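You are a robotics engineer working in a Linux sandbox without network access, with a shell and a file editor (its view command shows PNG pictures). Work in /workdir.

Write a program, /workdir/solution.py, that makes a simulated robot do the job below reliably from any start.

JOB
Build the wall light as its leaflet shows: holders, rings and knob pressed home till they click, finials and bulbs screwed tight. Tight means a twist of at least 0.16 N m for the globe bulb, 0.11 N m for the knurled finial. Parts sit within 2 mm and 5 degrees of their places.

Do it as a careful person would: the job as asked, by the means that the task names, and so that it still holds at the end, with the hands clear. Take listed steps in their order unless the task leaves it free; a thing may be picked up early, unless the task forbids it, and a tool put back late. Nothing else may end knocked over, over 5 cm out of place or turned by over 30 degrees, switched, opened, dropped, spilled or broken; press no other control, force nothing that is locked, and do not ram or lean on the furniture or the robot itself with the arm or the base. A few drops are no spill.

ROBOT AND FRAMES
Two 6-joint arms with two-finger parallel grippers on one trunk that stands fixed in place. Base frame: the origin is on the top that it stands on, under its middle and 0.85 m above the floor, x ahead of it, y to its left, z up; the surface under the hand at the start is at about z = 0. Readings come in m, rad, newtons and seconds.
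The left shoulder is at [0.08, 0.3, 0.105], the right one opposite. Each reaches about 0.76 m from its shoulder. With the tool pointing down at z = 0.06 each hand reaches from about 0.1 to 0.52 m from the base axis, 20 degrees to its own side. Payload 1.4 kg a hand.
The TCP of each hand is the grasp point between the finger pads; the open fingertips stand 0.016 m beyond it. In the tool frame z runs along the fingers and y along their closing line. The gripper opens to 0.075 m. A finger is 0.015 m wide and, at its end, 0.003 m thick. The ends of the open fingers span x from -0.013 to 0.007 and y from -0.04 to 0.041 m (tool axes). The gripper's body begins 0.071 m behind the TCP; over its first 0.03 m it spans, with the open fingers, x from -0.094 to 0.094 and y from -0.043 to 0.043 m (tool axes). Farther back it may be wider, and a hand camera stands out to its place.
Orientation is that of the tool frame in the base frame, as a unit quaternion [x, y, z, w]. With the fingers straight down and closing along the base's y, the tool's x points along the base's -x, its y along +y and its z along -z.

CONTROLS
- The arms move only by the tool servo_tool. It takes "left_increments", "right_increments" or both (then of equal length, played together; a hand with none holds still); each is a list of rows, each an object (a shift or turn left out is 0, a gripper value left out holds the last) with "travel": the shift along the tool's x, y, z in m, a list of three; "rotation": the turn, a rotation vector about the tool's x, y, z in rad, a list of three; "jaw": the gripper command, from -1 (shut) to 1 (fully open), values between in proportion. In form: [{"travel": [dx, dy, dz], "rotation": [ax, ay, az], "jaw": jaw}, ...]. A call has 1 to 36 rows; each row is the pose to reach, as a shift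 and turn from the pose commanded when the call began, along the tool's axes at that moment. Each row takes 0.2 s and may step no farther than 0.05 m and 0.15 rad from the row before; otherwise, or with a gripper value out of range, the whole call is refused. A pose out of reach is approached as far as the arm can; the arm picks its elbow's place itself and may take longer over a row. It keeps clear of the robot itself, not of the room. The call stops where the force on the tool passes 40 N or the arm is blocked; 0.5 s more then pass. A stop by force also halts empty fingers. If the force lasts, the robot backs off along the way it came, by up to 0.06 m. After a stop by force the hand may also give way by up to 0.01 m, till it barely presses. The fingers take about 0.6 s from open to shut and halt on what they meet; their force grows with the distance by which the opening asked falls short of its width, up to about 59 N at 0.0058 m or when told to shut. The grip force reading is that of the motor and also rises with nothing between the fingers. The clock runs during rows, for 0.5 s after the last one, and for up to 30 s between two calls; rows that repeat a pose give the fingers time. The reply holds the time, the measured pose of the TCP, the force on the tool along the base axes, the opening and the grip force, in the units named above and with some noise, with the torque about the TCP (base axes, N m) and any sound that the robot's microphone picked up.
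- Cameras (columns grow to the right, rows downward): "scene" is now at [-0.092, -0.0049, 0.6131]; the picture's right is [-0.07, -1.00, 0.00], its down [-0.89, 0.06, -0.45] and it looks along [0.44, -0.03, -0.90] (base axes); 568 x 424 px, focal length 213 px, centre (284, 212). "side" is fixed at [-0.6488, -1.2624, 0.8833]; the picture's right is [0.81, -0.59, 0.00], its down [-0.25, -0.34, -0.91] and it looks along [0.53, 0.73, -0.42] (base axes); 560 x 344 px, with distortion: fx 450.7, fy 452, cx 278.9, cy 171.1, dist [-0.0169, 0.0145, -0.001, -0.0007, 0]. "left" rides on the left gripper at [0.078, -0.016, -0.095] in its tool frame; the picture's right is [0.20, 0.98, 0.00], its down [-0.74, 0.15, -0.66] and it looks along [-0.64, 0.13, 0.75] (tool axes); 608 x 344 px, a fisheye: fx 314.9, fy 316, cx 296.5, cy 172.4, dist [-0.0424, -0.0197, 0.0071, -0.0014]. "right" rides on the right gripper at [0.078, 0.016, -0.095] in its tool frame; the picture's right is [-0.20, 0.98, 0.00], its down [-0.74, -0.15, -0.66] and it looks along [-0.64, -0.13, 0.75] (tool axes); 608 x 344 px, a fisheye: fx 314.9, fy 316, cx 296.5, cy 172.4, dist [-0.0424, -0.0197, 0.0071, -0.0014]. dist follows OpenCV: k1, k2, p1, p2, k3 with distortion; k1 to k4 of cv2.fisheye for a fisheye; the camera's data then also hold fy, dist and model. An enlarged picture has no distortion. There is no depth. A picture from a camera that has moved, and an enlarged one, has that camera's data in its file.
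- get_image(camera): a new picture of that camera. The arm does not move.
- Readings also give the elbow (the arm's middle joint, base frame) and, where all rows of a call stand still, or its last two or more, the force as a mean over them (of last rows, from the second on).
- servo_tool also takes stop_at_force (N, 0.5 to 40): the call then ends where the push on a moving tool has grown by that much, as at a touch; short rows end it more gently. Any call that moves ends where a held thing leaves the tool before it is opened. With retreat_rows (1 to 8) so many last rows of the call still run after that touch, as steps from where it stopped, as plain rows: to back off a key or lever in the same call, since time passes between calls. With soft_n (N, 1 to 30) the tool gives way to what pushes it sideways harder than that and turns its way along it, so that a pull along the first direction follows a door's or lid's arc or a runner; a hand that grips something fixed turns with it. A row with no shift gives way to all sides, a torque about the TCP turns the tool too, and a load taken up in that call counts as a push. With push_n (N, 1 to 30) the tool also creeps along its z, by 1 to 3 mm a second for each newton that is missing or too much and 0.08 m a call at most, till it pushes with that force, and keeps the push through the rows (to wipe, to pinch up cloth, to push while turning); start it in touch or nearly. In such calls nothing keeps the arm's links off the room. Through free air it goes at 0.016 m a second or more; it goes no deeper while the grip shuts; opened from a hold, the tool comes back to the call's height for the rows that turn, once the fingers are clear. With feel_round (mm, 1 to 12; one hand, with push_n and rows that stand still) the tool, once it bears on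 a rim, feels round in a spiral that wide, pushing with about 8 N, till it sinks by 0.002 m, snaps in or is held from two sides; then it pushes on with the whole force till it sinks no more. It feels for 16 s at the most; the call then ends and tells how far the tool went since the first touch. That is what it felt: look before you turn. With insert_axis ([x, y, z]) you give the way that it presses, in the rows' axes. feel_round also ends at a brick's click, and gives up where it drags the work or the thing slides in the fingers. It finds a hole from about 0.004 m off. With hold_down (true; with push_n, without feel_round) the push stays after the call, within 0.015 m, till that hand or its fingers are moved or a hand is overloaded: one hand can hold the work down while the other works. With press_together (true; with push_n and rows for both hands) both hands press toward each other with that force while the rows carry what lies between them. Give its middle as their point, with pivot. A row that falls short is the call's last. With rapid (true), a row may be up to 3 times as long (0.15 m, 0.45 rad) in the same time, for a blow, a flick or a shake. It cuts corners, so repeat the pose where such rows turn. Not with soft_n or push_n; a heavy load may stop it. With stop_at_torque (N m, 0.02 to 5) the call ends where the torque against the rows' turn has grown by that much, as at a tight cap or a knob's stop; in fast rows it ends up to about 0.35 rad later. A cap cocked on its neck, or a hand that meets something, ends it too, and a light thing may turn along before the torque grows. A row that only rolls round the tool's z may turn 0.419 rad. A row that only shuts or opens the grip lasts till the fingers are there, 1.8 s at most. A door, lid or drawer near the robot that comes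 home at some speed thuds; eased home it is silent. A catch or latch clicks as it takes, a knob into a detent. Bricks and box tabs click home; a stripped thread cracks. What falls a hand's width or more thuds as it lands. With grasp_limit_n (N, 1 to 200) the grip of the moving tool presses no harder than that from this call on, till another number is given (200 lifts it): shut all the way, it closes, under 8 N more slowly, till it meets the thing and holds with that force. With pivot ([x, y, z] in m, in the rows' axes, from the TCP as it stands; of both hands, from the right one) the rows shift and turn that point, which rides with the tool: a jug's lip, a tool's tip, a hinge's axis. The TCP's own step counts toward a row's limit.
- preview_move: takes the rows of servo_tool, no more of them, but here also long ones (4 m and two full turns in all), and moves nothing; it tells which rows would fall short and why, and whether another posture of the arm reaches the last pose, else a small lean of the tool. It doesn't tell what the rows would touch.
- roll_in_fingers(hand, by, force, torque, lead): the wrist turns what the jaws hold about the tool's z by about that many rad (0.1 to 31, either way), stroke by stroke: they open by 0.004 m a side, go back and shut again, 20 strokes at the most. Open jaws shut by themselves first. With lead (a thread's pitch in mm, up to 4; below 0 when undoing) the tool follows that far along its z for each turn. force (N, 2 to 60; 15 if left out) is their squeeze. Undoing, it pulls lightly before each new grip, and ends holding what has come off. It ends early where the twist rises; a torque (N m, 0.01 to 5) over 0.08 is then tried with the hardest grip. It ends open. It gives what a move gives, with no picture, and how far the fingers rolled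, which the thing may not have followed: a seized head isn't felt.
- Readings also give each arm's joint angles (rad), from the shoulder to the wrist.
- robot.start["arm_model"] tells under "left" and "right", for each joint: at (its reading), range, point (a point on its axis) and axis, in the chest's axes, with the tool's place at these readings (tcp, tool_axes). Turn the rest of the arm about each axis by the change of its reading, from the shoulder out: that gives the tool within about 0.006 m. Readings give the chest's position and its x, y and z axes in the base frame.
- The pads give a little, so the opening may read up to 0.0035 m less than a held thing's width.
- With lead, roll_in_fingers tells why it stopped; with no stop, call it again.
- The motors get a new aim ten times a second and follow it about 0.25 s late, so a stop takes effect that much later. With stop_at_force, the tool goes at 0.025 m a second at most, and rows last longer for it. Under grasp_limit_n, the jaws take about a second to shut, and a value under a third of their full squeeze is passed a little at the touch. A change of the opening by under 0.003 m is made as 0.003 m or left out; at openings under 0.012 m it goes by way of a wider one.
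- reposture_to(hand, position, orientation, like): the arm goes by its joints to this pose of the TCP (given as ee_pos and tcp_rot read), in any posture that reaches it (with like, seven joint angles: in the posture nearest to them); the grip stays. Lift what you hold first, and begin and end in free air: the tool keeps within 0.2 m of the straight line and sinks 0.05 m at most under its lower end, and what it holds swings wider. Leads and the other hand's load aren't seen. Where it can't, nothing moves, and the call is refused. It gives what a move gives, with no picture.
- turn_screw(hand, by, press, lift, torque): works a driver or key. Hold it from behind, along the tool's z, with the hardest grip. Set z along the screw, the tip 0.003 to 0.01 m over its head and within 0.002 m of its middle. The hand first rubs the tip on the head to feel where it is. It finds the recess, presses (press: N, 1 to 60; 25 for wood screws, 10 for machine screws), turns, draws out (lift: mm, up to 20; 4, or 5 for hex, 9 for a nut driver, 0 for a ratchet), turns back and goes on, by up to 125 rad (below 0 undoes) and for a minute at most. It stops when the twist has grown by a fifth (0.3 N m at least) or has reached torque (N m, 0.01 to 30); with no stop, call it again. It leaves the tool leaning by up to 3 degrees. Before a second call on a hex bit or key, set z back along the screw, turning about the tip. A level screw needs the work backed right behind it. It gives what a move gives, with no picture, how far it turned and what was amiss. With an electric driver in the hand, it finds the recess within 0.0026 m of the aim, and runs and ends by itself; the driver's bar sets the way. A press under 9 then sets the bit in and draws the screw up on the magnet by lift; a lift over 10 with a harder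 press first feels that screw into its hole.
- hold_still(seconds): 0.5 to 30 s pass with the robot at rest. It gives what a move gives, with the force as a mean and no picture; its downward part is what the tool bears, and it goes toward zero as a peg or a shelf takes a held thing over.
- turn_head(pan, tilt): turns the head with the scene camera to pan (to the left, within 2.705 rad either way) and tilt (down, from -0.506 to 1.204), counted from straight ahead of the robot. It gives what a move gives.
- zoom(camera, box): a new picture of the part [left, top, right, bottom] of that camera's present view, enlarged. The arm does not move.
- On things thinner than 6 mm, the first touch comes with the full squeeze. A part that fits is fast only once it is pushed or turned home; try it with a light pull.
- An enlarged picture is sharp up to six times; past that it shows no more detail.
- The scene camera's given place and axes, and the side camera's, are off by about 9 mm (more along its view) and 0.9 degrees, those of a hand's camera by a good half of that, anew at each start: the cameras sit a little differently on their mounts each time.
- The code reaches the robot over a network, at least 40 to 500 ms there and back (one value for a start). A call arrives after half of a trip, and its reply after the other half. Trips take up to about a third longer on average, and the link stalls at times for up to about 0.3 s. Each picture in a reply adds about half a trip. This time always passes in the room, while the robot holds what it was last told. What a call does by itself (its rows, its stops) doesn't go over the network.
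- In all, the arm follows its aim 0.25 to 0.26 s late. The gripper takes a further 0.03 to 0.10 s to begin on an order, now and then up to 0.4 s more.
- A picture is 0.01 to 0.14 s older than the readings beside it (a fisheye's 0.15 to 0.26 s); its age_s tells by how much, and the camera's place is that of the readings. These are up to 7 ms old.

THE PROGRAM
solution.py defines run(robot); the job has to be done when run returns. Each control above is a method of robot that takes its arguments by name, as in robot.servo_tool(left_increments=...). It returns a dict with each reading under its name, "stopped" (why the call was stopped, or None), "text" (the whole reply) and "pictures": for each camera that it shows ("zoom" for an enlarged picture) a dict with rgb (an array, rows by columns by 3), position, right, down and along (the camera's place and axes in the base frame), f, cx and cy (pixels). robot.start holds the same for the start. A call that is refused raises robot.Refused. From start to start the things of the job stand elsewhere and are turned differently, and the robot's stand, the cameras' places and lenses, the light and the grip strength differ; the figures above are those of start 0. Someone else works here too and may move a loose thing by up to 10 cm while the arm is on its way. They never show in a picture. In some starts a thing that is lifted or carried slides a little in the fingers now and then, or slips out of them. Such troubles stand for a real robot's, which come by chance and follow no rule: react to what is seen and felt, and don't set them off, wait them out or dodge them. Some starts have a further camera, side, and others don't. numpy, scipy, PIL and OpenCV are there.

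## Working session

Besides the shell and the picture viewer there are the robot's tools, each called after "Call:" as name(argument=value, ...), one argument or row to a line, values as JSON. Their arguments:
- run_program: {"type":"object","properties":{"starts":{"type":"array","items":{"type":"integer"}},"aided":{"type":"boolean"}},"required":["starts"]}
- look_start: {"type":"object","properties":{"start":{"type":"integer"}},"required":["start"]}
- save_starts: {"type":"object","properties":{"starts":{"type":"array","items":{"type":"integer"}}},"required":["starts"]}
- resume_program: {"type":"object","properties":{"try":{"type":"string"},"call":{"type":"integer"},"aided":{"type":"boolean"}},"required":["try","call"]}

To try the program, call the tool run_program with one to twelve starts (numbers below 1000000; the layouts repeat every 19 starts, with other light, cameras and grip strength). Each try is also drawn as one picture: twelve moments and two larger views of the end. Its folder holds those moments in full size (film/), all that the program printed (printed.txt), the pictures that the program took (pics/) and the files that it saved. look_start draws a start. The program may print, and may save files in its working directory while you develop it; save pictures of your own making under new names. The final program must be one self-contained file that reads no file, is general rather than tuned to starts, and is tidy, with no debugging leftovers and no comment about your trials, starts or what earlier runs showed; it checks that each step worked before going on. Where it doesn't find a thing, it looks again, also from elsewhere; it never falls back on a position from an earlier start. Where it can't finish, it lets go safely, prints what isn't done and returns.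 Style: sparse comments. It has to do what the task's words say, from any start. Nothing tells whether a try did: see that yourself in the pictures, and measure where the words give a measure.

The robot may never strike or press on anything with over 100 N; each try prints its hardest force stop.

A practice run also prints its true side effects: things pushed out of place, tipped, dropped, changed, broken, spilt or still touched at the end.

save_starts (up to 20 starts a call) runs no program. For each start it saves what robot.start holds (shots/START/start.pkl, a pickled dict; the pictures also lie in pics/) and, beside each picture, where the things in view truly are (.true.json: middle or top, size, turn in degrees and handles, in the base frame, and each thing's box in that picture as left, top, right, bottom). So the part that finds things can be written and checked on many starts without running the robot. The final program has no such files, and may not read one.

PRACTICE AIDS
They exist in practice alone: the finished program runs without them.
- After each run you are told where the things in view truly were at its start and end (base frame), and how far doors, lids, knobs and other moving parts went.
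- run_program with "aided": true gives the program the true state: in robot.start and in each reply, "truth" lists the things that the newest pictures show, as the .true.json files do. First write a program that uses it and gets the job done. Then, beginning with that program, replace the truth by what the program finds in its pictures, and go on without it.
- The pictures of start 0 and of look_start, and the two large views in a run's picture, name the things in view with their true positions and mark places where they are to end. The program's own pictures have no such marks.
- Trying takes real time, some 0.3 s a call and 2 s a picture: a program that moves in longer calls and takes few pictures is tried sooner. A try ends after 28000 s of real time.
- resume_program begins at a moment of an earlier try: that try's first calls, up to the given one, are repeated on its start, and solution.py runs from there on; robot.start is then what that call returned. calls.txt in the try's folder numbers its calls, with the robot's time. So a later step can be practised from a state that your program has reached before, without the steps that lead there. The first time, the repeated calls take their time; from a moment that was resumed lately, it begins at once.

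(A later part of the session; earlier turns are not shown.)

```bash
cd /workdir && cat src/i_job.py src/j_run.py
```

```text
# ---------------------------------------------------------------- assembly

# a part's places on the board, the heights of its foot there and as it enters, and the lean in degrees to spare
Step = collections.namedtuple('Step', 'kind places height entry fixing lean')
Step.rise = property(lambda step: step.entry - step.height + 0.014)
STEPS = [Step(HOLDER, SEATS, 0.0222, SEAT_TOP, 'press', 18), Step(PLATE, SEATS[1:2], 0.028, 0.0598, None, 24),
         Step(FINIAL, STUDS, PLATE_TOP, STUD_TOP, 'screw', 12), Step(ROSETTE, SEATS, PLATE_TOP, HOLDER_TOP, None, 24),
         Step(SHADE, SEATS, 0.056, HOLDER_TOP, None, 24), Step(RING, SEATS, 0.059, HOLDER_TOP, 'press', 24),
         Step(BULB, SEATS, 0.055, HOLDER_TOP, 'screw', 42), Step(KNOB, [SHAFT], 0.0225, SHAFT_TOP, 'press', 18)]
Thread = collections.namedtuple('Thread', 'pitch turns torque squeeze')
THREADS = {FINIAL: Thread(0.001, 6, 0.11, 60), BULB: Thread(0.003, 3, 0.16, 30)}
PROBES = [(0, 0)] + [(r * math.cos(a), r * math.sin(a)) for r, n in ((0.001, 5), (0.002, 9)) for a in np.arange(n) * 2 * math.pi / n]
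TURN = 2 * math.pi
# how far a part has sunk once it is surely over its rim
CHAMFER, SINKS = 0.0017, {RING: 0.006, BULB: 0.0045, KNOB: 0.0075}


def swung(T, about, angle):
    return pose(p=about[:3, 3]) @ spin(angle) @ pose(p=-about[:3, 3]) @ T


class Job(Handler):
    """Fits the parts to the board."""

    def sight_board(self, arm, at, least=0.36, cover=None):
        """The fit of the board round one of its points, or of the holders through the held plate's holes.
        Its level is where that point lies for this arm."""
        bench, plate = self.bench, arm.held and arm.held.kind is PLATE
        middle = apply(arm.tool, 0.02 * EX) if plate else apply(bench.board, (*at, 0.04))
        view = self.view_from_hand(arm, middle, 0.1 if plate else 0.085)
        if arm.held:
            cover = [(SHEET if plate else arm.held.kind.outside, inv(arm.eye) @ arm.hold)]
        elif cover:
            cover = [(cover.kind.outside, inv(view.T) @ cover.T)]
        for doubt in (1, 8) if least > 0.3 else (1,):
            spread = np.diag(vec(0.001 * doubt, 0.001 * doubt, 0.0005, 0.002, 0.002, 0.008 * doubt))
            fit = find(view, MOUTHS if plate else bench.assembly(), bench.board, spread, cover, 1000 * doubt)
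            log('board', fit and round(fit.quality, 2), fit and fit.count, fit and untwist(inv(bench.board) @ fit.T) * 1e3)
            if fit and fit.quality > least:
                board = levelled(fit.T)
                fit.level = pose(p=apply(fit.T, (*at, 0.05)) - apply(board, (*at, 0.05))) @ board
                bench.move_board(levelled(fit.level))
                return fit
        return None

    def aim(self, arm, at):
        """Sights the board; where the held part hides it, first from one side."""
        fit, home, tool = self.sight_board(arm, at), arm.q, arm.tool
        for side in (0.07, -0.07) * (fit is None):
            q = arm.solve(shift(z=0.015) @ tool @ shift(y=side))
            fit = q is not None and self.travel(arm, q, rest=2) and self.sight_board(arm, at)
            if fit and self.travel(arm, home, rest=2):
                return (self.sight_board(arm, at, 0.1) or fit).level
        return fit.level if fit else None

    def foot(self, arm, target):
        """Where the held part's foot is, from target."""
        return apply(arm.tool, arm.hold[:3, 3]) - target[:3, 3]

    def hover(self, arm, T):
        """Brings the held part to T; False where it is lost or the arm can't get there."""
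        if arm.glide(self.tool_for(arm, T), pace=0.006) and not arm.empty:
            arm.refused.append(arm.q)
            return False
        arm.settle(self.tool_for(arm, T), 0.0005, arm.hold[:3, 3], tries=3)
        return self.holding(arm)

    def line_up(self, arm, step, at, board):
        """Measures the plate and the holders once more, from just over them."""
        near = self.hover(arm, board @ shift(*at, step.entry + 0.004))
        fit = near and self.sight_held(arm) and self.sight_board(arm, at)
        return fit.level if fit else board

    def enter(self, arm, step, target, size):
        """Feels the held part in over its rim, at places up to size aside; gives the place where it went in, or None."""
        entry, push = step.entry - step.height, 4 if step.fixing == 'press' else 0
        inside = entry - SINKS.get(step.kind, CHAMFER)
        for x, y in (p for p in PROBES if norm(p) < size):
            at = lambda z: shift(x, y, entry + z) @ target
            if not self.hover(arm, at(0.003)):
                break
            before = self.foot(arm, target)  # dev
            arm.glide(self.tool_for(arm, at(-0.007)), pace=0.004, free=False, rest=2, forces=[-push * EZ])
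            off = self.foot(arm, target)
            log('probe', before * 1e3, off * 1e3, round(entry * 1e3, 1), arm.force)
            found, height = shift(*off[:2] / 2 * (step.kind is not HOLDER)) @ target, off[2]
            if inside < height < entry - CHAMFER and not arm.empty:
                height = self.wiggle(arm, found, (entry - 0.007, inside - 0.006), 0.0015, 2)
            if not self.holding(arm):
                break
            if height < inside or (push and arm.clicked):
                return found
        if arm.held:
            arm.glide(self.tool_for(arm, at(0.014)))
        return None

    def press(self, arm, step, target):
        """Presses the held part home, harder and harder till it clicks."""
        arm.grip(60)
        for force in (6, 12, 18, 24, 29, 33, 37, 41, 45):
            if arm.clicked or arm.empty or (force > 33 and arm.force[2] > 29):
                break
            if arm.glide(self.tool_for(arm, target), forces=[-force * EZ], free=False, rest=2) == 'out of reach':
                arm.refused.append(arm.q)
                break
            log('press', force, self.foot(arm, target) * 1e3, arm.force, arm.opening)
        arm.let_up()
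        return arm.clicked

    def wiggle(self, arm, target, heights, size, turns):
        """Moves the held part between two heights in small circles; the plate swivels as well."""
        poses, first = [], self.rng.uniform(0, 5 * TURN)
        for share in np.linspace(0, 1, 8 * turns + 1)[1:]:
            radius, angle = size * math.sin(math.pi * share) ** 0.5, first + share * turns * TURN
            aside = shift(*radius * heading(angle)[:2], np.interp(share, (0, 1), heights))
            poses.append(self.tool_for(arm, aside @ target @ spin(12 * radius * math.sin(1.6 * angle))))
        arm.glide(*poses, pace=0.002, turn=0.012, free=False)
        log('wiggle', np.array(heights) * 1e3, self.foot(arm, target) * 1e3, arm.force)
        return self.foot(arm, target)[2]

    def rattle(self, arm, target, heights, force):
        """Moves the plate down the holders, pushing it to all sides in turn, so that its skirt finds the box."""
        poses, first = [self.tool_for(arm, shift(z=z) @ target) for z in np.linspace(*heights, 19)], self.rng.uniform(0, TURN)
        arm.glide(*poses, forces=[force * heading(first + 2.4 * k) for k in range(18)], pace=0.005, free=False)
        log('wiggle', np.array(heights) * 1e3, self.foot(arm, target) * 1e3, arm.force)
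        return self.foot(arm, target)[2]

    def draw_off(self, arm, step, target):
        self.wiggle(arm, target, (self.foot(arm, target)[2], step.entry - step.height + 0.002), 0.001, 2)
        arm.glide(self.tool_for(arm, shift(z=step.rise) @ target))

    def lower(self, arm, step, target, size):
        """Wiggles the held part down till it rests; where it sticks, it is drawn off again. Gives its place, or None."""
        entry, plate = step.entry - step.height, step.kind is PLATE
        if not self.hover(arm, shift(z=entry + 0.003) @ target):
            return None
        log('hover', untwist(inv(nearest_like(step.kind, arm.tool @ arm.hold, target)) @ arm.tool @ arm.hold) * 1e3)
        steps = [BOX_TOP - step.height + 0.003] if plate else np.linspace(entry - 0.005, -0.003, round(entry / 0.009) + 1)[1:-1]
        levels = [entry + 0.001, entry - 0.005, *steps, -0.003]
        for k, (high, low) in enumerate(zip(levels, levels[1:])):
            for factor in (1, 1.5, 0.7, 1.2):
                if plate and low < 0:
                    height = self.rattle(arm, target, (high, low), 3.8 * max(1, factor))
                else:
                    height = self.wiggle(arm, target, (high, low), (0.001 if k else size) * factor, 2 if k else 4)
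                if not self.holding(arm):
                    return None
                if height < low + (0.0065 if k else 0.003):
                    break
                high = height + 0.0015
            else:
                self.draw_off(arm, step, target)
                return None
        arm.glide(arm.tool, free=False)
        return target

    def sweep(self, arm, tool, target, gap):
        """How far the hand can turn from tool round the upright through target: forward (clockwise) and back."""
        space, ends = self.bench.space(arm, [arm.held]), []
        for step in (-0.1, 0.1):
            angle, last = 0.0, arm.solve(tool, 0.0)
            while last is not None:
                q, top = (arm.solve(shift(z=z) @ swung(tool, target, angle + step), 0.05) for z in (-0.003, 0.009))
                if q is None or top is None or abs(q - last).max() > 0.35 or space.hand_gap(arm, q, gap) < self.least:
                    break
                angle, last = angle + step, q
            ends.append(angle)
        return ends

    def swing(self, arm, tool, target, angles, heights, **options):
        """Turns the hand between two angles, the part between two heights; gives the stop and the angle reached."""
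        shares = np.linspace(0, 1, 2 + int(abs(angles[1] - angles[0]) / 0.2))[1:]
        stopped = arm.glide(*(swung(shift(z=np.interp(s, (0, 1), heights)) @ tool, target, np.interp(s, (0, 1), angles))
                              for s in shares), free=arm.gap > 0, **options)
        middle = sum(angles) / 2
        return stopped, middle + wrap(rotvec(arm.tool[:3, :3] @ tool[:3, :3].T)[2] - middle)

    def screw(self, arm, step, target):
        """Turns the held part in, stroke by stroke; True where it came tight after its thread's turns."""
        thing, thread, tool = arm.held, THREADS[step.kind], self.tool_for(arm, target)
        height = lambda more=0.0: thread.pitch * max(0, thread.turns - (thing.turned + more) / TURN)
        gap, angle, snug, fresh, done = step.kind.width + 0.01, 0.0, False, thing.turned == 0, False
        low, high = self.sweep(arm, tool, target, gap)
        log('sweep', low, high)
        arm.glide(shift(z=height() - 0.003) @ tool, free=False, pace=0.004)
        while thing.turned < (thread.turns + 2) * TURN and high - low > 0.25:
            if angle - low < min(0.4, (high - low) / 2):
                arm.open(gap)
                stopped, angle = self.swing(arm, tool, target, (angle, high), [height()] * 2, turn=0.28, rapid=True)
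                high = angle - 0.1 if stopped else high
                if abs(self.foot(arm, target)[2] - height()) > 0.003:
                    arm.settle(swung(shift(z=height()) @ tool, target, angle), 0.002, tries=2)
            arm.grip(thread.squeeze if snug or thing.turned > 1.5 * TURN else step.kind.squeeze)
            if arm.empty:
                return False
            end = max(low, angle - 0.35) if snug else low
            stopped, reached = self.swing(arm, tool, target, (angle, end), (height() - 0.002, height(angle - end) - 0.002),
                                          turn=0.02 if snug else 0.14, stop_at_torque=thread.torque * (1.7 if snug else 1.4))
            thing.turned, angle = thing.turned + max(angle - reached, 0.05), reached
            log('stroke', round(thing.turned / RAD), snug, (stopped or '')[:50], (self.foot(arm, target) - height() * EZ) * 1e3, arm.torque, arm.opening)
            tight = 'torque' in (stopped or '') or arm.torque[2] > thread.torque + 0.09
            done, snug, low = tight and snug, tight, angle + 0.1 if stopped and not tight else low
            if done or (fresh and high - low < 0.7 and thing.turned > 1):
                break
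        arm.open(gap)
        self.swing(arm, tool, target, (angle, 0.0), [height()] * 2)
        return done and thing.turned > 0.8 * thread.turns * TURN

    def insert(self, arm, step, at):
        """Sets the held part into its place; gives that place as the arm sees it, or None."""
        place, arm.held.turned = shift(*at, step.height), 0.0
        for size in (0.0012, 0.0021, 0.0015):
            if not self.carry(arm, self.bench.board @ place, step.rise):
                break
            board = self.aim(arm, at)
            if step.kind is PLATE and board is not None:
                board, size = self.line_up(arm, step, at, board), size - 0.0005
            if not self.holding(arm):
                break
            if board is None:
                self.park(arm)
                self.bench.track_board()
                continue
            arm.clicked = False
            target = (self.enter if step.fixing else self.lower)(arm, step, board @ place, size)
            if target is not None or not arm.held:
                return target
        if arm.held:
            self.set_down(arm, self.resorts(arm))
        return None

    def sight_place(self, step, at, arm, thing):
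        """A part's pose in the frame of its place; None where it is not seen there."""
        board = self.sight_board(arm, at, cover=thing)
        if board is None:
            return None
        place, reach = shift(*at, step.height), step.entry - step.height
        board.view.cov, (side, tilt) = np.zeros((6, 6)), (3e-4, 0.03) if step.kind is HOLDER else (5e-4, 0.01)
        fit = find(board.view, step.kind.outside, board.T @ shift(z=min(reach, 0.01) / 2) @ place,
                   np.diag((side, side, 0.004, tilt, tilt, 1e-4)), [(self.bench.assembly(), board.C)], 1000)
        off = inv(board.T @ place) @ fit.T if fit and fit.quality > 0.35 else None
        log('place', fit and round(fit.quality, 2), fit and fit.count, off is not None and (untwist(off) * 1e3, apply(off, step.kind.height * EZ)[:2] * 1e3))
        if off is None or not -0.005 < off[2, 3] < reach:
            return None
        thing.T, thing.askew = self.bench.board @ shift(z=off[2, 3]) @ place, False
        return off

    def straighten(self, arm, step, at):
        """Sets the held holder upright in its seat, where it stays as it is left."""
        for _ in range(4):
            off, place = self.sight_place(step, at, arm, arm.held), self.bench.board @ shift(*at, step.height)
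            top = EZ if off is None else apply(off, HOLDER.height * EZ)
            if not 0.0006 < norm(top[:2]) < 0.005:
                break
            arm.glide(place @ pose(between(unit(top), EZ)) @ inv(place) @ arm.tool, free=False, rest=2)
            log('straighten', arm.force, arm.torque)

    def seen_seated(self, step, at, arm, thing):
        """Looks for a part in its place, if need be from a second viewpoint; one that is not there counts as fallen."""
        sight = lambda: self.sight_place(step, at, arm, thing) is not None
        home = arm.q
        if sight() or (self.stand_over(arm, thing.centre, 0.2, thing) and sight() and self.travel(arm, home)):
            return True
        self.lose(thing, fell=True)
        return False

    def seated(self, step, at):
        """A loose part that has got into its place, if there is one."""
        p = apply(self.bench.board, (*at, 0))
        return next((t for t in self.bench.loose(step.kind) if t.upright and norm((t.T[:3, 3] - p)[:2]) < 0.005
                     and step.height - 0.005 < t.T[2, 3] < step.entry), None)

    def retake(self, thing, step, at):
        """Takes a seated part where it sits; one that is not to be fixed is drawn off and set in anew."""
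        plan = self.handiest(thing, thing.T, 0.01 if step.fixing else step.rise)
        log('retake', plan.arm.name, thing.centre * 1e3)
        arm, plan.arm.clicked = plan.arm, False
        if not self.take(plan, functools.partial(self.seen_seated, step, at)):
            return arm, None
        target = pose(self.bench.board[:3, :3], (*thing.T[:2, 3], step.height))
        if step.fixing:
            return arm, target
        self.draw_off(arm, step, target)
        return arm, self.insert(arm, step, at) if self.holding(arm) else None

    def fit(self, step, at):
        """Fits one part; after a mishap it takes the part anew, where it sits or wherever it has got to."""
        bench, place, tries, felt = self.bench, shift(*at, step.height), 0, False
        self.start_afresh()
        refusals = lambda: sum(len(arm.refused) for arm in self.arms)
        while tries < 20:
            things, before = self.locate(step.kind, apply(bench.board, (*at, 0))), refusals()
            seated = self.seated(step, at)
            if seated:
                arm, target = self.retake(seated, step, at)
            else:
                arm, felt = self.advance(things, bench.board @ place, step.rise, step.lean), False
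                target = arm and self.insert(arm, step, at)
            if target is not None:
                thing = arm.held
                felt = not step.fixing or getattr(self, step.fixing)(arm, step, target) or felt
                if felt and step.kind is HOLDER:
                    self.straighten(arm, step, at)
                self.release(arm, step.rise)
                play = 0.0035 if felt else 0.0016 if seated and step.fixing == 'press' else 0
                if self.seen_seated(step, at, arm, thing) and abs(thing.T[2, 3] - step.height) < play:
                    thing.place, thing.T = place, bench.board @ place
                    log('DONE', step.kind.name, at, felt)
                    return
                log('FAILED', step.kind.name, at, felt)
            tries += 3 if target is not None else 0.3 if refusals() > before else 1
        raise Trouble(f'the {step.kind.name} will not go home')

    def build(self):
        self.survey()
        for step in STEPS:
            for at in step.places:
                self.fit(step, at)

    def finish(self):
        """Sets down what is held, clears the hands and names what is not fitted."""
        for arm in self.arms:
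            with contextlib.suppress(Trouble, self.robot.Refused):
                if self.holding(arm):
                    self.set_down(arm, self.resorts(arm))
                self.park(arm)
        fitted = [t.kind for t in self.bench.things if t.fitted]
        return [f'{s.kind.count - fitted.count(s.kind)} x {s.kind.name}' for s in STEPS if fitted.count(s.kind) < s.kind.count]


def run(robot):
    cv2.setNumThreads(1)
    job = Job(robot)
    try:
        job.build()
    except Exception as reason:
        print(f'Stopped: {reason}')
    undone = job.finish()
    print(f'Not fitted: {", ".join(undone)}' if undone else 'The wall light is built.')
```

```bash
cd /workdir && cat src/g_survey.py src/f_bench.py
```

```text
# ------------------------------------------------------------------ survey

class Surveyor:
    """Gets the arms about, learns their errors and finds the parts."""

    def __init__(self, robot):
        self.robot = robot
        self.arms = [Arm(robot, name) for name in ('left', 'right')]
        self.bench = Bench(robot, self.arms)
        self.rng, self.busy = np.random.default_rng(0), self.arms[0]

    def travel(self, arm, goal, margin=0.02, gap=None, rest=1, then=()):
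        """Takes the arm round what is in its way; False where there is no way, or none onward to the postures then."""
        space, opening = self.bench.space(arm, [arm.held]), max(arm.opening, gap or 0)
        for least, lift in ((margin, 0), (margin / 2, 0), (0.003, 0), (0.003, 0.03)):
            if lift and arm.tool[2, 3] < 0.1:
                arm.glide(shift(z=lift) @ arm.tool)
            path = route(arm, space, goal, opening, arm.load(), least)
            if path:
                close = any(guard_gap(arm, arm.chain.frames(q), opening) < Space.FAR for q in (goal, *then))
                return (not close or arm.allows([*path, *then], gap)) and not arm.follow(path, rest=rest, gap=gap)
        return False

    def park(self, arm):
        goal = tucked(-1.6 if arm.name == 'left' else -1.3)
        if abs(arm.q - goal).max() > 0.1 and not any(self.travel(arm, goal, 0.03) for _ in range(3)):
            raise Trouble(f'the {arm.name} arm finds no way to its rest')

    def make_room(self, arm):
        """Gives this arm its turn; the stops of the other one may have changed its commanded pose."""
        if arm is not self.busy:
            self.park(self.busy)
            self.busy = arm
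            arm.relax()

    def stand_over(self, arm, point, distance, thing=None):
        """Goes where the hand's camera sees point over the fingers; a thing there is to show plainly, with one of its ends."""
        found, others = [], self.bench.space(arm, [thing])
        for lean in np.arange(-20, 41, 10) * RAD:
            for yaw in np.arange(24) * math.pi / 12:
                for far in (distance, 1.3 * distance):
                    T = tool_pose(point, yaw, lean) @ pose(p=-arm.eye[:3, 3] - far * vec(-0.37, 0, 0.93))
                    q = arm.solve(T, 0.06)
                    if q is not None:
                        eye, cost = apply(T, arm.eye[:3, 3]), abs(lean + 0.15) + 2 * far / distance + 0.25 * abs(q - arm.q).max()
                        if thing:
                            cost += sum(others.hides(eye, point, radius) for radius in (0.003, 0.012))
                            cost += 6 * (thing.kind in (HOLDER, KNOB)) * max(0, 0.5 - abs(unit(eye - point) @ thing.T[:3, 2]))
                        found.append((cost, q))
        space = self.bench.space(arm)
        clear = (q for _, q in sorted(found, key=lambda f: f[0]) if space.hand_gap(arm, q, 0.075) > 0.02)
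        return any(self.travel(arm, q, gap=0.075, rest=2) for q in itertools.islice(clear, 3))

    def view_from_hand(self, arm, point, radius):
        view = arm.look(point, radius)
        self.bench.mask(view, arm)
        return view

    def calibrate(self, arm, sights=11):
        """Looks at the board from the postures that tell most about the arm's errors; False where too few looks served."""
        bench, rng = self.bench, self.rng
        self.make_room(arm)
        arm.forget()
        space, centre = bench.space(arm), apply(bench.board, mm(0, 5, 20))
        postures = []
        for _ in range(20000):
            steep, bearing = rng.uniform(0.1, 0.95), rng.uniform(0, 2 * math.pi)
            sight = heading(bearing) * math.sin(steep) - EZ * math.cos(steep)
            aim = unit((rng.uniform(-0.45, -0.25), rng.uniform(-0.3, 0.3), 1))
            R = rot(sight * rng.uniform(0, 2 * math.pi)) @ between(aim, sight)
            q = arm.solve(pose(R, centre - sight * rng.uniform(0.24, 0.4) - R @ arm.eye[:3, 3]), 0.08)
            if q is not None and space.hand_gap(arm, q, 0.075) > 0.035:
                postures.append((q, adjoint(inv(bench.board)) @ arm.sensitivity(q)[1] / vec(6, 6, 8, 40, 25, 20)[:, None] * 1e4))
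                if len(postures) == 200:
                    break
        good, colours = 0, []
        for _ in range(2 * sights):
            if good == sights or not postures:
                break
            worth = [np.linalg.slogdet(np.eye(6) + A @ arm.cov @ A.T)[1] - 0.25 * abs(q - arm.q).max() for q, A in postures]
            if not self.travel(arm, postures.pop(int(np.argmax(worth)))[0], 0.03, gap=0.075, rest=2):
                continue
            view = self.view_from_hand(arm, centre, 0.15)
            fit = find(view, BOARD, bench.board, 1e-4 * np.eye(6), tries=12000 if good < 3 else 2000)
            log('sight', arm.name, fit and round(fit.quality, 2), fit and untwist(inv(bench.board) @ fit.T) * 1e3)
            if fit and fit.quality > 0.45:
                arm.learn(fit, bench.board)
                colours.append(view.wood_colour())
                good += 1
                if good in (3, 6, 9):
                    self.view_fingers(arm, (0.075, 0.04, 0.015)[good // 3 - 1])
        colours = [c for c in colours if c is not None]
        arm.wood = np.median(colours, 0) if colours else bench.wood
        log('model', arm.name, arm.x * 1e3, arm.wood)
        self.park(arm)
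        return good >= 5

    def view_fingers(self, arm, gap):
        if abs(gap - arm.opening) > 0.003:
            arm.play([arm.command] * 4, gap)
        view = arm.look(apply(arm.tool, mm(0, 0, -5)), 0.03 + gap / 2)
        view.blocked[:], view.cov = 0, np.zeros((6, 6))
        fit = find(view, finger_shape(arm.opening), view.T @ inv(arm.eye), np.linalg.cholesky(arm.cov[18:, 18:]) * 1.5)
        log('fingers', fit and round(fit.quality, 2), fit and untwist(arm.eye @ fit.C) * 1e3)
        if fit and fit.quality > 0.5:
            arm.learn(fit)

    def survey(self):
        bench = self.bench
        for arm in self.arms:
            self.park(arm)
        for _ in range(3):
            if bench.find_board() and all(map(self.calibrate, self.arms[::-1])) and (bench.track_board() or 1) < 0.004:
                break
        else:
            raise Trouble('the backboard is not to be seen')
        self.sight_tray()
        log('board', bench.board[:3, 3], bench.fix, [T[:2] for T, _, _ in bench.trays])
        self.overlook((PLATE, *ROUND_KINDS))
        high = bench.ends[1]
        for x, y in ((0.12, high - 0.05), (0.14, high - 0.22), (0.33, high - 0.08), (0.33, high - 0.2)):
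            self.scan(vec(x, y, 0.01), (PLATE, *ROUND_KINDS) if x > 0.2 else ROUND_KINDS, widely=False)
        for point in self.grid(vec(0.2, high - 0.13, 0)):
            if bench.missing(0.65):
                self.scan(point, bench.missing(0.65))
        bench.keep_best(spare=0)
        bench.surveyed = True

    def sight_tray(self):
        """Looks at the left tray with the hand, since the arm may hide most of it from the head."""
        arm, T = self.arms[0], self.bench.trays[0][0]
        self.make_room(arm)
        if self.stand_over(arm, T[:3, 3], 0.38):
            view = self.view_from_hand(arm, T[:3, 3], 0.24)
            self.bench.fit_tray(0, view, [T, self.bench.guess_tray(0, view)])

    def overlook(self, kinds):
        """Looks the bench over with the head."""
        self.park(self.busy)
        low, high = self.bench.ends
        for x, y in itertools.product((0.33, 0.11), np.linspace(high - 0.11, low + 0.11, 4)):
            self.bench.take_in(self.bench.look(vec(x, y, 0), 0.125), [k for k in kinds if k is not PLATE or x > 0.2])

    def scan(self, point, kinds, fallen=None, widely=True):
        """Looks round a point with the nearer hand."""
        arm = min(self.arms, key=lambda arm: norm(arm.foot[:2, 3] - point[:2]))
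        self.make_room(arm)
        if self.stand_over(arm, point, 0.26):
            view = self.view_from_hand(arm, point, 0.13)
            self.bench.take_in(view, kinds, widely)
            if fallen and fallen.kind in self.bench.missing(0.7):
                self.bench.take_in_fallen(view, fallen)

    def grid(self, near):
        low, high = self.bench.ends
        points = [vec(x, y, 0.01) for x in (0.07, 0.22, 0.37) for y in np.linspace(low + 0.03, high - 0.03, 7)]
        return sorted(points, key=lambda p: norm(p - near))

    def searches(self, kind, near, fallen):
        """Looks for a part ever farther from near; pauses before each look."""
        near, board = vec(*near[:2], 0.02), [apply(self.bench.board, (*at, 0.03)) for at in SEATS]
        yield
        self.scan(near, [kind], fallen)
        yield
        self.overlook([kind])
        for k, point in enumerate(sorted(board, key=lambda p: norm(p - near)) * bool(fallen) + self.grid(near)):
            yield
            self.scan(point, [kind], fallen if k < 8 else None)


# ------------------------------------------------------------------- bench

def levelled(T, z=0.0):
    return shift(T[0, 3], T[1, 3], z) @ spin(math.atan2(T[1, 0], T[0, 0]))


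def within(T, half, xy):
    return (abs((np.asarray(xy) - T[:2, 3]) @ T[:2, :2]) < half).all(-1)


class Thing:
    """A part; place is its pose on the board once it is fitted."""

    def __init__(self, fit):
        self.kind, self.place, self.sure, self.strikes, self.turned = fit.kind, None, False, 0, 0.0
        self.seen(fit)

    def seen(self, fit):
        self.T, self.score, self.askew, self.sharpness = fit.T, fit.score, fit.askew, fit.view.f / norm(fit.C[:3, 3])
        self.sure = self.sure or fit.sure

    @property
    def fitted(self):
        return self.place is not None

    @property
    def likely(self):
        return self.score > 0.5 and self.strikes < 4

    @property
    def centre(self):
        return self.kind.centre(self.T)

    @property
    def upright(self):
        return self.T[2, 2] > 0.9

    @property
    def capsized(self):
        return bool(self.T[2, 2] < -0.5)

    def solids(self):
        if self.kind is PLATE:
            return [slab(self.T, mm(-120, -28, 0), mm(120, 28, 16), 2)]
        if self.kind is BULB:
            return [drum(self.T, 0.01, 0, 0.03), solid(self.T @ shift(z=0.05), (0, 0, 0), 0, 0.024)]
        return [drum(self.T, *d, wall=0.003 if self.kind is SHADE else 2.0) for d in self.kind.drums]


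class Bench:
    """What is known of the bench: the board, the trays and the parts, in the frame that the board anchors."""

    def __init__(self, robot, arms):
        self.robot, self.arms = robot, arms
        self.lens = robot.start['pictures']['scene']
        self.fix, self.wood, self.cov = np.eye(4), WOOD, np.zeros((6, 6))
        self.board, self.trays, self.things, self.surveyed = None, [], [], False

    def look(self, point=None, radius=0.0):
        """A picture from the head, enlarged round point."""
        if point is None:
            view = View(self.robot.get_image(camera='scene')['pictures']['scene'])
        else:
            d = apply(inv(self.fix @ camera_pose(self.lens)), point)
            centre = np.clip(self.lens['f'] * d[:2] / d[2] + (self.lens['cx'], self.lens['cy']), 30, (538, 394))
            size = np.minimum(self.lens['f'] * radius / d[2] * vec(1.34, 1), np.minimum(centre, vec(568, 424) - centre))
            box = [int(round(v)) for v in np.r_[centre - size, centre + size]]
            view = View(self.robot.zoom(camera='scene', box=box)['pictures']['zoom'])
        view.T, view.cov, view.wood = self.fix @ view.told, self.cov, self.wood
        self.mask(view)
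        return view

    def mask(self, view, own=None):
        """Blocks out the robot."""
        view.block([0 * EZ], 0.066)
        for arm in self.arms:
            shoulder, elbow, wrist, centre, T = arm.chain.frames(arm.q + arm.x[:6])
            links, T = apply(arm.mount, [arm.chain.base - 0.08 * EZ, shoulder, elbow, wrist, centre]), arm.mount @ T
            view.block(apply(arm.foot, mm(*[(x, s * y, z) for x in (-38, 38) for s in (-1, 1) for y, z in ((116, 0), (45, 80))])))
            for k, radius in enumerate((0.045, 0.038, 0.05, 0.045)[:2 if arm is own else 4]):
                view.block(links[k:k + 2], radius + 0.004)
            if arm is not own:
                view.block(apply(T, np.r_[HAND[:, :3], mm((0, 45, 10), (0, -45, 10))]), 0.028)

    def find_board(self):
        """Finds the board from the head, and corrects that camera's pose by it."""
        wide = self.look()
        colour = wide.wood_colour()
        self.wood = wide.wood = self.wood if colour is None else colour
        seen, fits = [], []
        for T in board_guesses(wide):
            if all(norm(T[:3, 3] - p) > 0.06 for p in seen):
                seen.append(T[:3, 3])
                view = self.look(T[:3, 3], 0.17)
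                spread = np.diag((0.012, 0.012, 0.008, 0.02, 0.02, 0.06))
                fits += filter(None, [find(view, BOARD, G, spread, tries=8000) for G in (T, T @ shift(y=0.026) @ spin(math.pi))])
                if any(f.quality > 0.6 for f in fits):
                    break
        fit = max(fits, key=lambda f: f.quality, default=None)
        if not fit or fit.quality < 0.45:
            return False
        doubt = adjoint(fit.view.T) * vec(0.005, 0.005, 0.008, 0.008, 0.008, 0.008)
        prior, A = doubt @ doubt.T, adjoint(inv(fit.T))[2:5]
        noise = 4 * np.linalg.inv(fit.info + np.eye(6))[2:5, 2:5] + np.diag(vec(1, 4, 2) ** 2) * 1e-6
        gain = prior @ A.T @ np.linalg.inv(A @ prior @ A.T + noise)
        step = twist(-gain @ untwist(inv(levelled(fit.T)) @ fit.T)[2:5])
        self.fix, self.board = step @ self.fix, levelled(step @ fit.T)
        doubt = adjoint(self.board) * vec(0.001, 0.001, 0.0015, 0.004, 0.004, 0.002)
        self.cov = doubt @ doubt.T
        wide.T = self.fix @ wide.told
        self.trays = [(self.guess_tray(k, wide), *TRAYS[k]) for k in (0, 1)]
        for k, (T, _, _) in enumerate(self.trays):
            self.fit_tray(k, self.look(T[:3, 3], 0.16), [T])
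        return True

    def guess_tray(self, k, view):
        return tray_guess(view, TRAYS[k][0], lambda xy: (1 - 2 * k) * (xy[..., 1] - self.board[1, 3]) > 0.1)

    def fit_tray(self, k, view, guesses):
        fits = [find(view, tray_shape(TRAYS[k][0]), T, np.diag((0.008, 0.008, 1e-4, 1e-4, 1e-4, 0.04))) for T in guesses]
        fit = max(filter(None, fits), key=lambda f: f.quality, default=None)
        log('tray', k, *('%.2f %s' % (f.quality, f.T[:2, 3] * 1e3) for f in fits if f))
        if fit and fit.quality > 0.25:
            self.trays[k] = levelled(fit.T), *TRAYS[k]
        self.back = max(T[0, 3] + half[0] for T, half, _ in self.trays)
        self.ends = self.trays[1][0][1, 3] - self.trays[1][1][1], self.trays[0][0][1, 3] + self.trays[0][1][1]

    def track_board(self):
        """Finds the board anew from the head; gives how far it has been moved, or None."""
        view, shape, steps = self.look(self.board[:3, 3], 0.24), self.assembly(), np.arange(-2, 3) * 0.045
        fit = find(view, shape, self.board, np.diag(vec(1, 1, 1, 2, 2, 4) * 1e-3))
        if not fit or fit.quality < 0.55:
            fits = [find(view, shape, shift(x, y) @ self.board, np.diag(vec(18, 18, 1, 2, 2, 150) * 1e-3), tries=8000)
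                    for x in steps for y in steps]
            fit = max(filter(None, [fit, *fits]), key=lambda f: f.quality, default=None)
        log('track', fit and round(fit.quality, 2), fit and untwist(inv(self.board) @ fit.T) * 1e3)
        if not fit or fit.quality < 0.3:
            return None
        moved = norm(untwist(inv(self.board) @ levelled(fit.T)) * (1, 1, 0, 0, 0, 0.1))
        if moved > 0.004:
            self.move_board(levelled(fit.T))
        return moved

    @property
    def covered(self):
        return any(t.fitted and t.kind is PLATE for t in self.things)

    def floor(self, xy):
        if within(self.board @ shift(*SEATS[1]), (0.116, 0.024), xy):
            return PLATE_TOP if self.covered else SEAT_TOP
        if self.on_board(xy):
            return SLAB_TOP
        return TRAY_FLOOR if any(within(T, half, xy) for T, half, _ in self.trays) else 0.0

    def on_board(self, xy):
        return within(self.board, (0.135, 0.05), xy)

    def open_ground(self, xy, more=0.0):
        """Where loose parts are likely to lie; more widens that toward the things beside the trays."""
        x, y, (low, high) = xy[..., 0], xy[..., 1], self.ends
        return ((x > -0.01 - more / 2) & (x < self.back + np.where(abs(y - self.board[1, 3]) < 0.17, 0.025, 0.005))
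                & (y > low - more - np.where(x < 0.18, 0.06, 0.005)) & (y < high + more + np.where(x < 0.25, 0.06, 0.02))
                & ~self.on_board(xy) & ~sum(within(arm.foot, (0.045, 0.105), xy) for arm in self.arms).astype(bool))

    def outskirts(self, xy):
        return self.open_ground(xy, 0.1) & ~self.open_ground(xy)

    def move_board(self, T):
        self.board = T
        for thing in self.things:
            if thing.fitted:
                thing.T = T @ thing.place

    def assembly(self):
        """The board's shape with what is fitted to it."""
        fitted = [t for t in self.things if t.fitted]
        shape = board_shape(self.covered)
        for thing in fitted:
            shaded = thing.kind is ROSETTE and any(t.kind is SHADE and t.place[0, 3] == thing.place[0, 3] for t in fitted)
            shape.add(thing.kind.outside, *thing.place[:3, 3], edges=not shaded)
        return shape

    def loose(self, kind=None):
        return [t for t in self.things if not t.fitted and kind in (None, t.kind)]

    def missing(self, least=0.5):
        known = [t.kind for t in self.things if t.fitted or (t.likely and t.score > least)]
        return [k for k in (PLATE, *ROUND_KINDS) if known.count(k) < k.count]

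    def take_in(self, view, kinds, widely=False):
        """Adds the parts that a view shows on open ground; widely, also the plain ones among the other things."""
        found = []
        if PLATE in kinds:
            fits = [rest_fit(view, PLATE, shift(z=self.floor(T[:2, 3])) @ T, 0.008, 2000)
                    for T in plate_guesses(view, self.open_ground)]
            fits = [f for f in fits if f and f.score > 0.45 and not within(self.board, (0.13, 0.045), apply(f.T, PLATE.rim)[:, :2]).any()]
            found += sorted(fits, key=lambda f: -f.score)[:1]
        for kind in (k for k in ROUND_KINDS if k in kinds):
            taken = [(t.kind, t.T) for t in self.things if t.fitted or (t.kind not in kinds and t.score > 0.55)]
            taken += [(f.kind, f.T) for f in found if f.score > 0.65 or f.kind is PLATE]
            found += spot(view, kind, self.floor, self.open_ground, taken)
            if widely:
                found += [f for f in spot(view, kind, self.floor, self.outskirts, taken, 5) if f.score > 0.63]
        self.enlist(found)

    def take_in_fallen(self, view, lost):
        """Adds what looks like a part that has fallen: it may lie askew, and on the board."""
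        kind, among = lost.kind, [(self.assembly(), self.board)]
        view = view.without(*among[0])
        if kind is PLATE:
            found = [rest_fit(view, kind, levelled(lost.T, z), 0.02, 20000, among) for z in (0.01, 0.03, 0.05, 0.07)]
        else:
            taken = [(t.kind, t.T) for t in self.things if (t.kind.tint == kind.tint if t.fitted else t.likely)]
            allowed = lambda xy: self.open_ground(xy) | self.on_board(xy)
            found = spot(view, kind, self.floor, allowed, taken, 10, among)
        log('fallen', *('%.2f %s %s;' % (f.score, (kind.centre(f.T) * 1e3).round(), f.T[:3, 2]) for f in found if f))
        self.enlist(f for f in found if f and f.score > 0.55)

    def enlist(self, fits):
        """Of two parts that claim one place, the better or closer seen stays."""
        news = sorted(map(Thing, fits), key=lambda t: t.score)
        holes = [apply(T, (x, y, 0)) for T, _, posts in self.trays for x, y, r, _ in posts if r > 0.01]
        holes += [apply(t.T, (x, 0, 0)) for t in self.loose() + news if t.kind is PLATE for x, _ in SEATS]
        false = lambda t: t.kind.tint == 'black' and any(norm((t.centre - p)[:2]) < 0.015 for p in holes)
        self.things = [t for t in self.things if t.fitted or not false(t)]
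        for new in itertools.filterfalse(false, news):
            rivals = [t for t in self.loose() if self.clash(t, new)]
            if (all(new.score + 0.15 * math.log(new.sharpness / t.sharpness) > t.score for t in rivals)
                    and all(norm(t.centre - new.centre) > 0.012 for t in self.things if t.fitted and t.kind is new.kind)):
                self.things = [t for t in self.things if t not in rivals] + [new]
        self.keep_best(spare=1)

    def keep_best(self, spare):
        for kind in (PLATE, *ROUND_KINDS):
            ranked = sorted((t for t in self.things if t.kind is kind), key=lambda t: -t.score * t.likely - t.fitted)
            self.things = [t for t in self.things if t not in ranked[kind.count + spare:]]

    @staticmethod
    def clash(a, b):
        if PLATE in (a.kind, b.kind):
            plate, other = (a, b) if a.kind is PLATE else (b, a)
            return bool(within(plate.T, (0.12, 0.028), other.centre[:2]))
        return norm((a.centre - b.centre)[:2]) < (1.3 if a.kind is b.kind is BULB else 0.8) * (
            a.kind.radius + b.kind.radius) / (1 + (a.kind is b.kind is BULB) / 2)

    def cluttered(self, x0, y0, x1, y1, height):
        """Solids for a zone where other things stand; a part that lies in it has some room round it."""
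        boxes = [(x0, y0, x1, y1)]
        for x, y, _ in (t.centre for t in self.loose() if t.likely):
            if x0 - 0.01 < x < x1 + 0.01 and y0 - 0.01 < y < y1 + 0.01:
                left, right = max(x0, x - 0.04), min(x1, x + 0.04)
                boxes = [(x0, y0, left, y1), (right, y0, x1, y1), (left, y0, right, y - 0.04), (left, y + 0.04, right, y1)]
        return [slab(np.eye(4), (a, b, 0), (c, d, height)) for a, b, c, d in boxes if a < c and b < d]

    def furniture(self):
        """What stands on the bench besides the parts. Appliances stand behind the trays, and other things beside them."""
        world = np.eye(4)
        solids = [rod(0 * EZ, vec(*self.lens['position']), 0.04), drum(world, 0.06, 0, 0.04),
                  slab(world, (0.64, -1, 0), (1, 1, 0.8)), *(s for arm in self.arms for s in mount_solids(arm.foot))]
        if self.board is None:
            return solids + [slab(world, (0.45, -1, 0), (1, 1, 0.2))]
        low, high = self.ends
        solids += [slab(world, (self.back + 0.025, -1, 0), (1, 1, 0.045)),
                   slab(world, (self.back + 0.025, -1, 0), (1, self.trays[0][0][1, 3] - 0.17, 0.1)),
                   slab(world, (self.back + 0.06, -1, 0), (1, 1, 0.1)),
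                   slab(world, (self.back + 0.01, -1, 0), (1, low + 0.03, 0.25)),
                   slab(world, (self.back + 0.01, high + 0.03, 0), (1, 1, 0.25)),
                   *self.cluttered(0.2, -1, 1, low - 0.004, 0.025), *self.cluttered(0.2, high + 0.03, 1, 1, 0.03),
                   *self.cluttered(-1, high + 0.09, 1, 1, 0.04),
                   slab(self.board, mm(-135, -50, 0), mm(135, 50, 20), 2),
                   solid(self.board @ shift(*SEATS[1], BOX_TOP / 2), (0.116, 0.024, BOX_TOP / 2), weight=2, wall=0.003),
                   drum(self.board @ shift(*SHAFT), 0.003, 0, SHAFT_TOP)]
        solids += [drum(self.board @ shift(*at), 0.016, 0, SEAT_TOP, 2) for at in SEATS]
        solids += [drum(self.board @ shift(*at), 0.003, 0, STUD_TOP) for at in STUDS]
        return solids + [drum(T @ shift(x, y), r, 0, TRAY_FLOOR + h, 2) for T, _, posts in self.trays for x, y, r, h in posts]

    def space(self, arm, without=(), others=True):
        """What this arm has to keep clear of; till the parts are known, that is all that is low."""
        solids = [slab(np.eye(4), (-1, -1, -0.1), (1, 1, 0.0 if self.surveyed else 0.085), 4 if self.surveyed else 1)]
        solids += [s for other in self.arms if others and other is not arm for s in arm_solids(other)]
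        for T, (a, b), _ in self.trays:
            solids.append(slab(T, (-a, -b, 0), (a, b, TRAY_FLOOR), 4))
            solids += [slab(T @ spin(k * math.pi / 2), (w - 0.004, -d, 0), (w + 0.001, d, 0.012), 3)
                       for k, (w, d) in enumerate(((a, b), (b, a)) * 2)]
        return Space(solids + self.furniture() + [s for t in self.things if t not in without for s in t.solids()])
```

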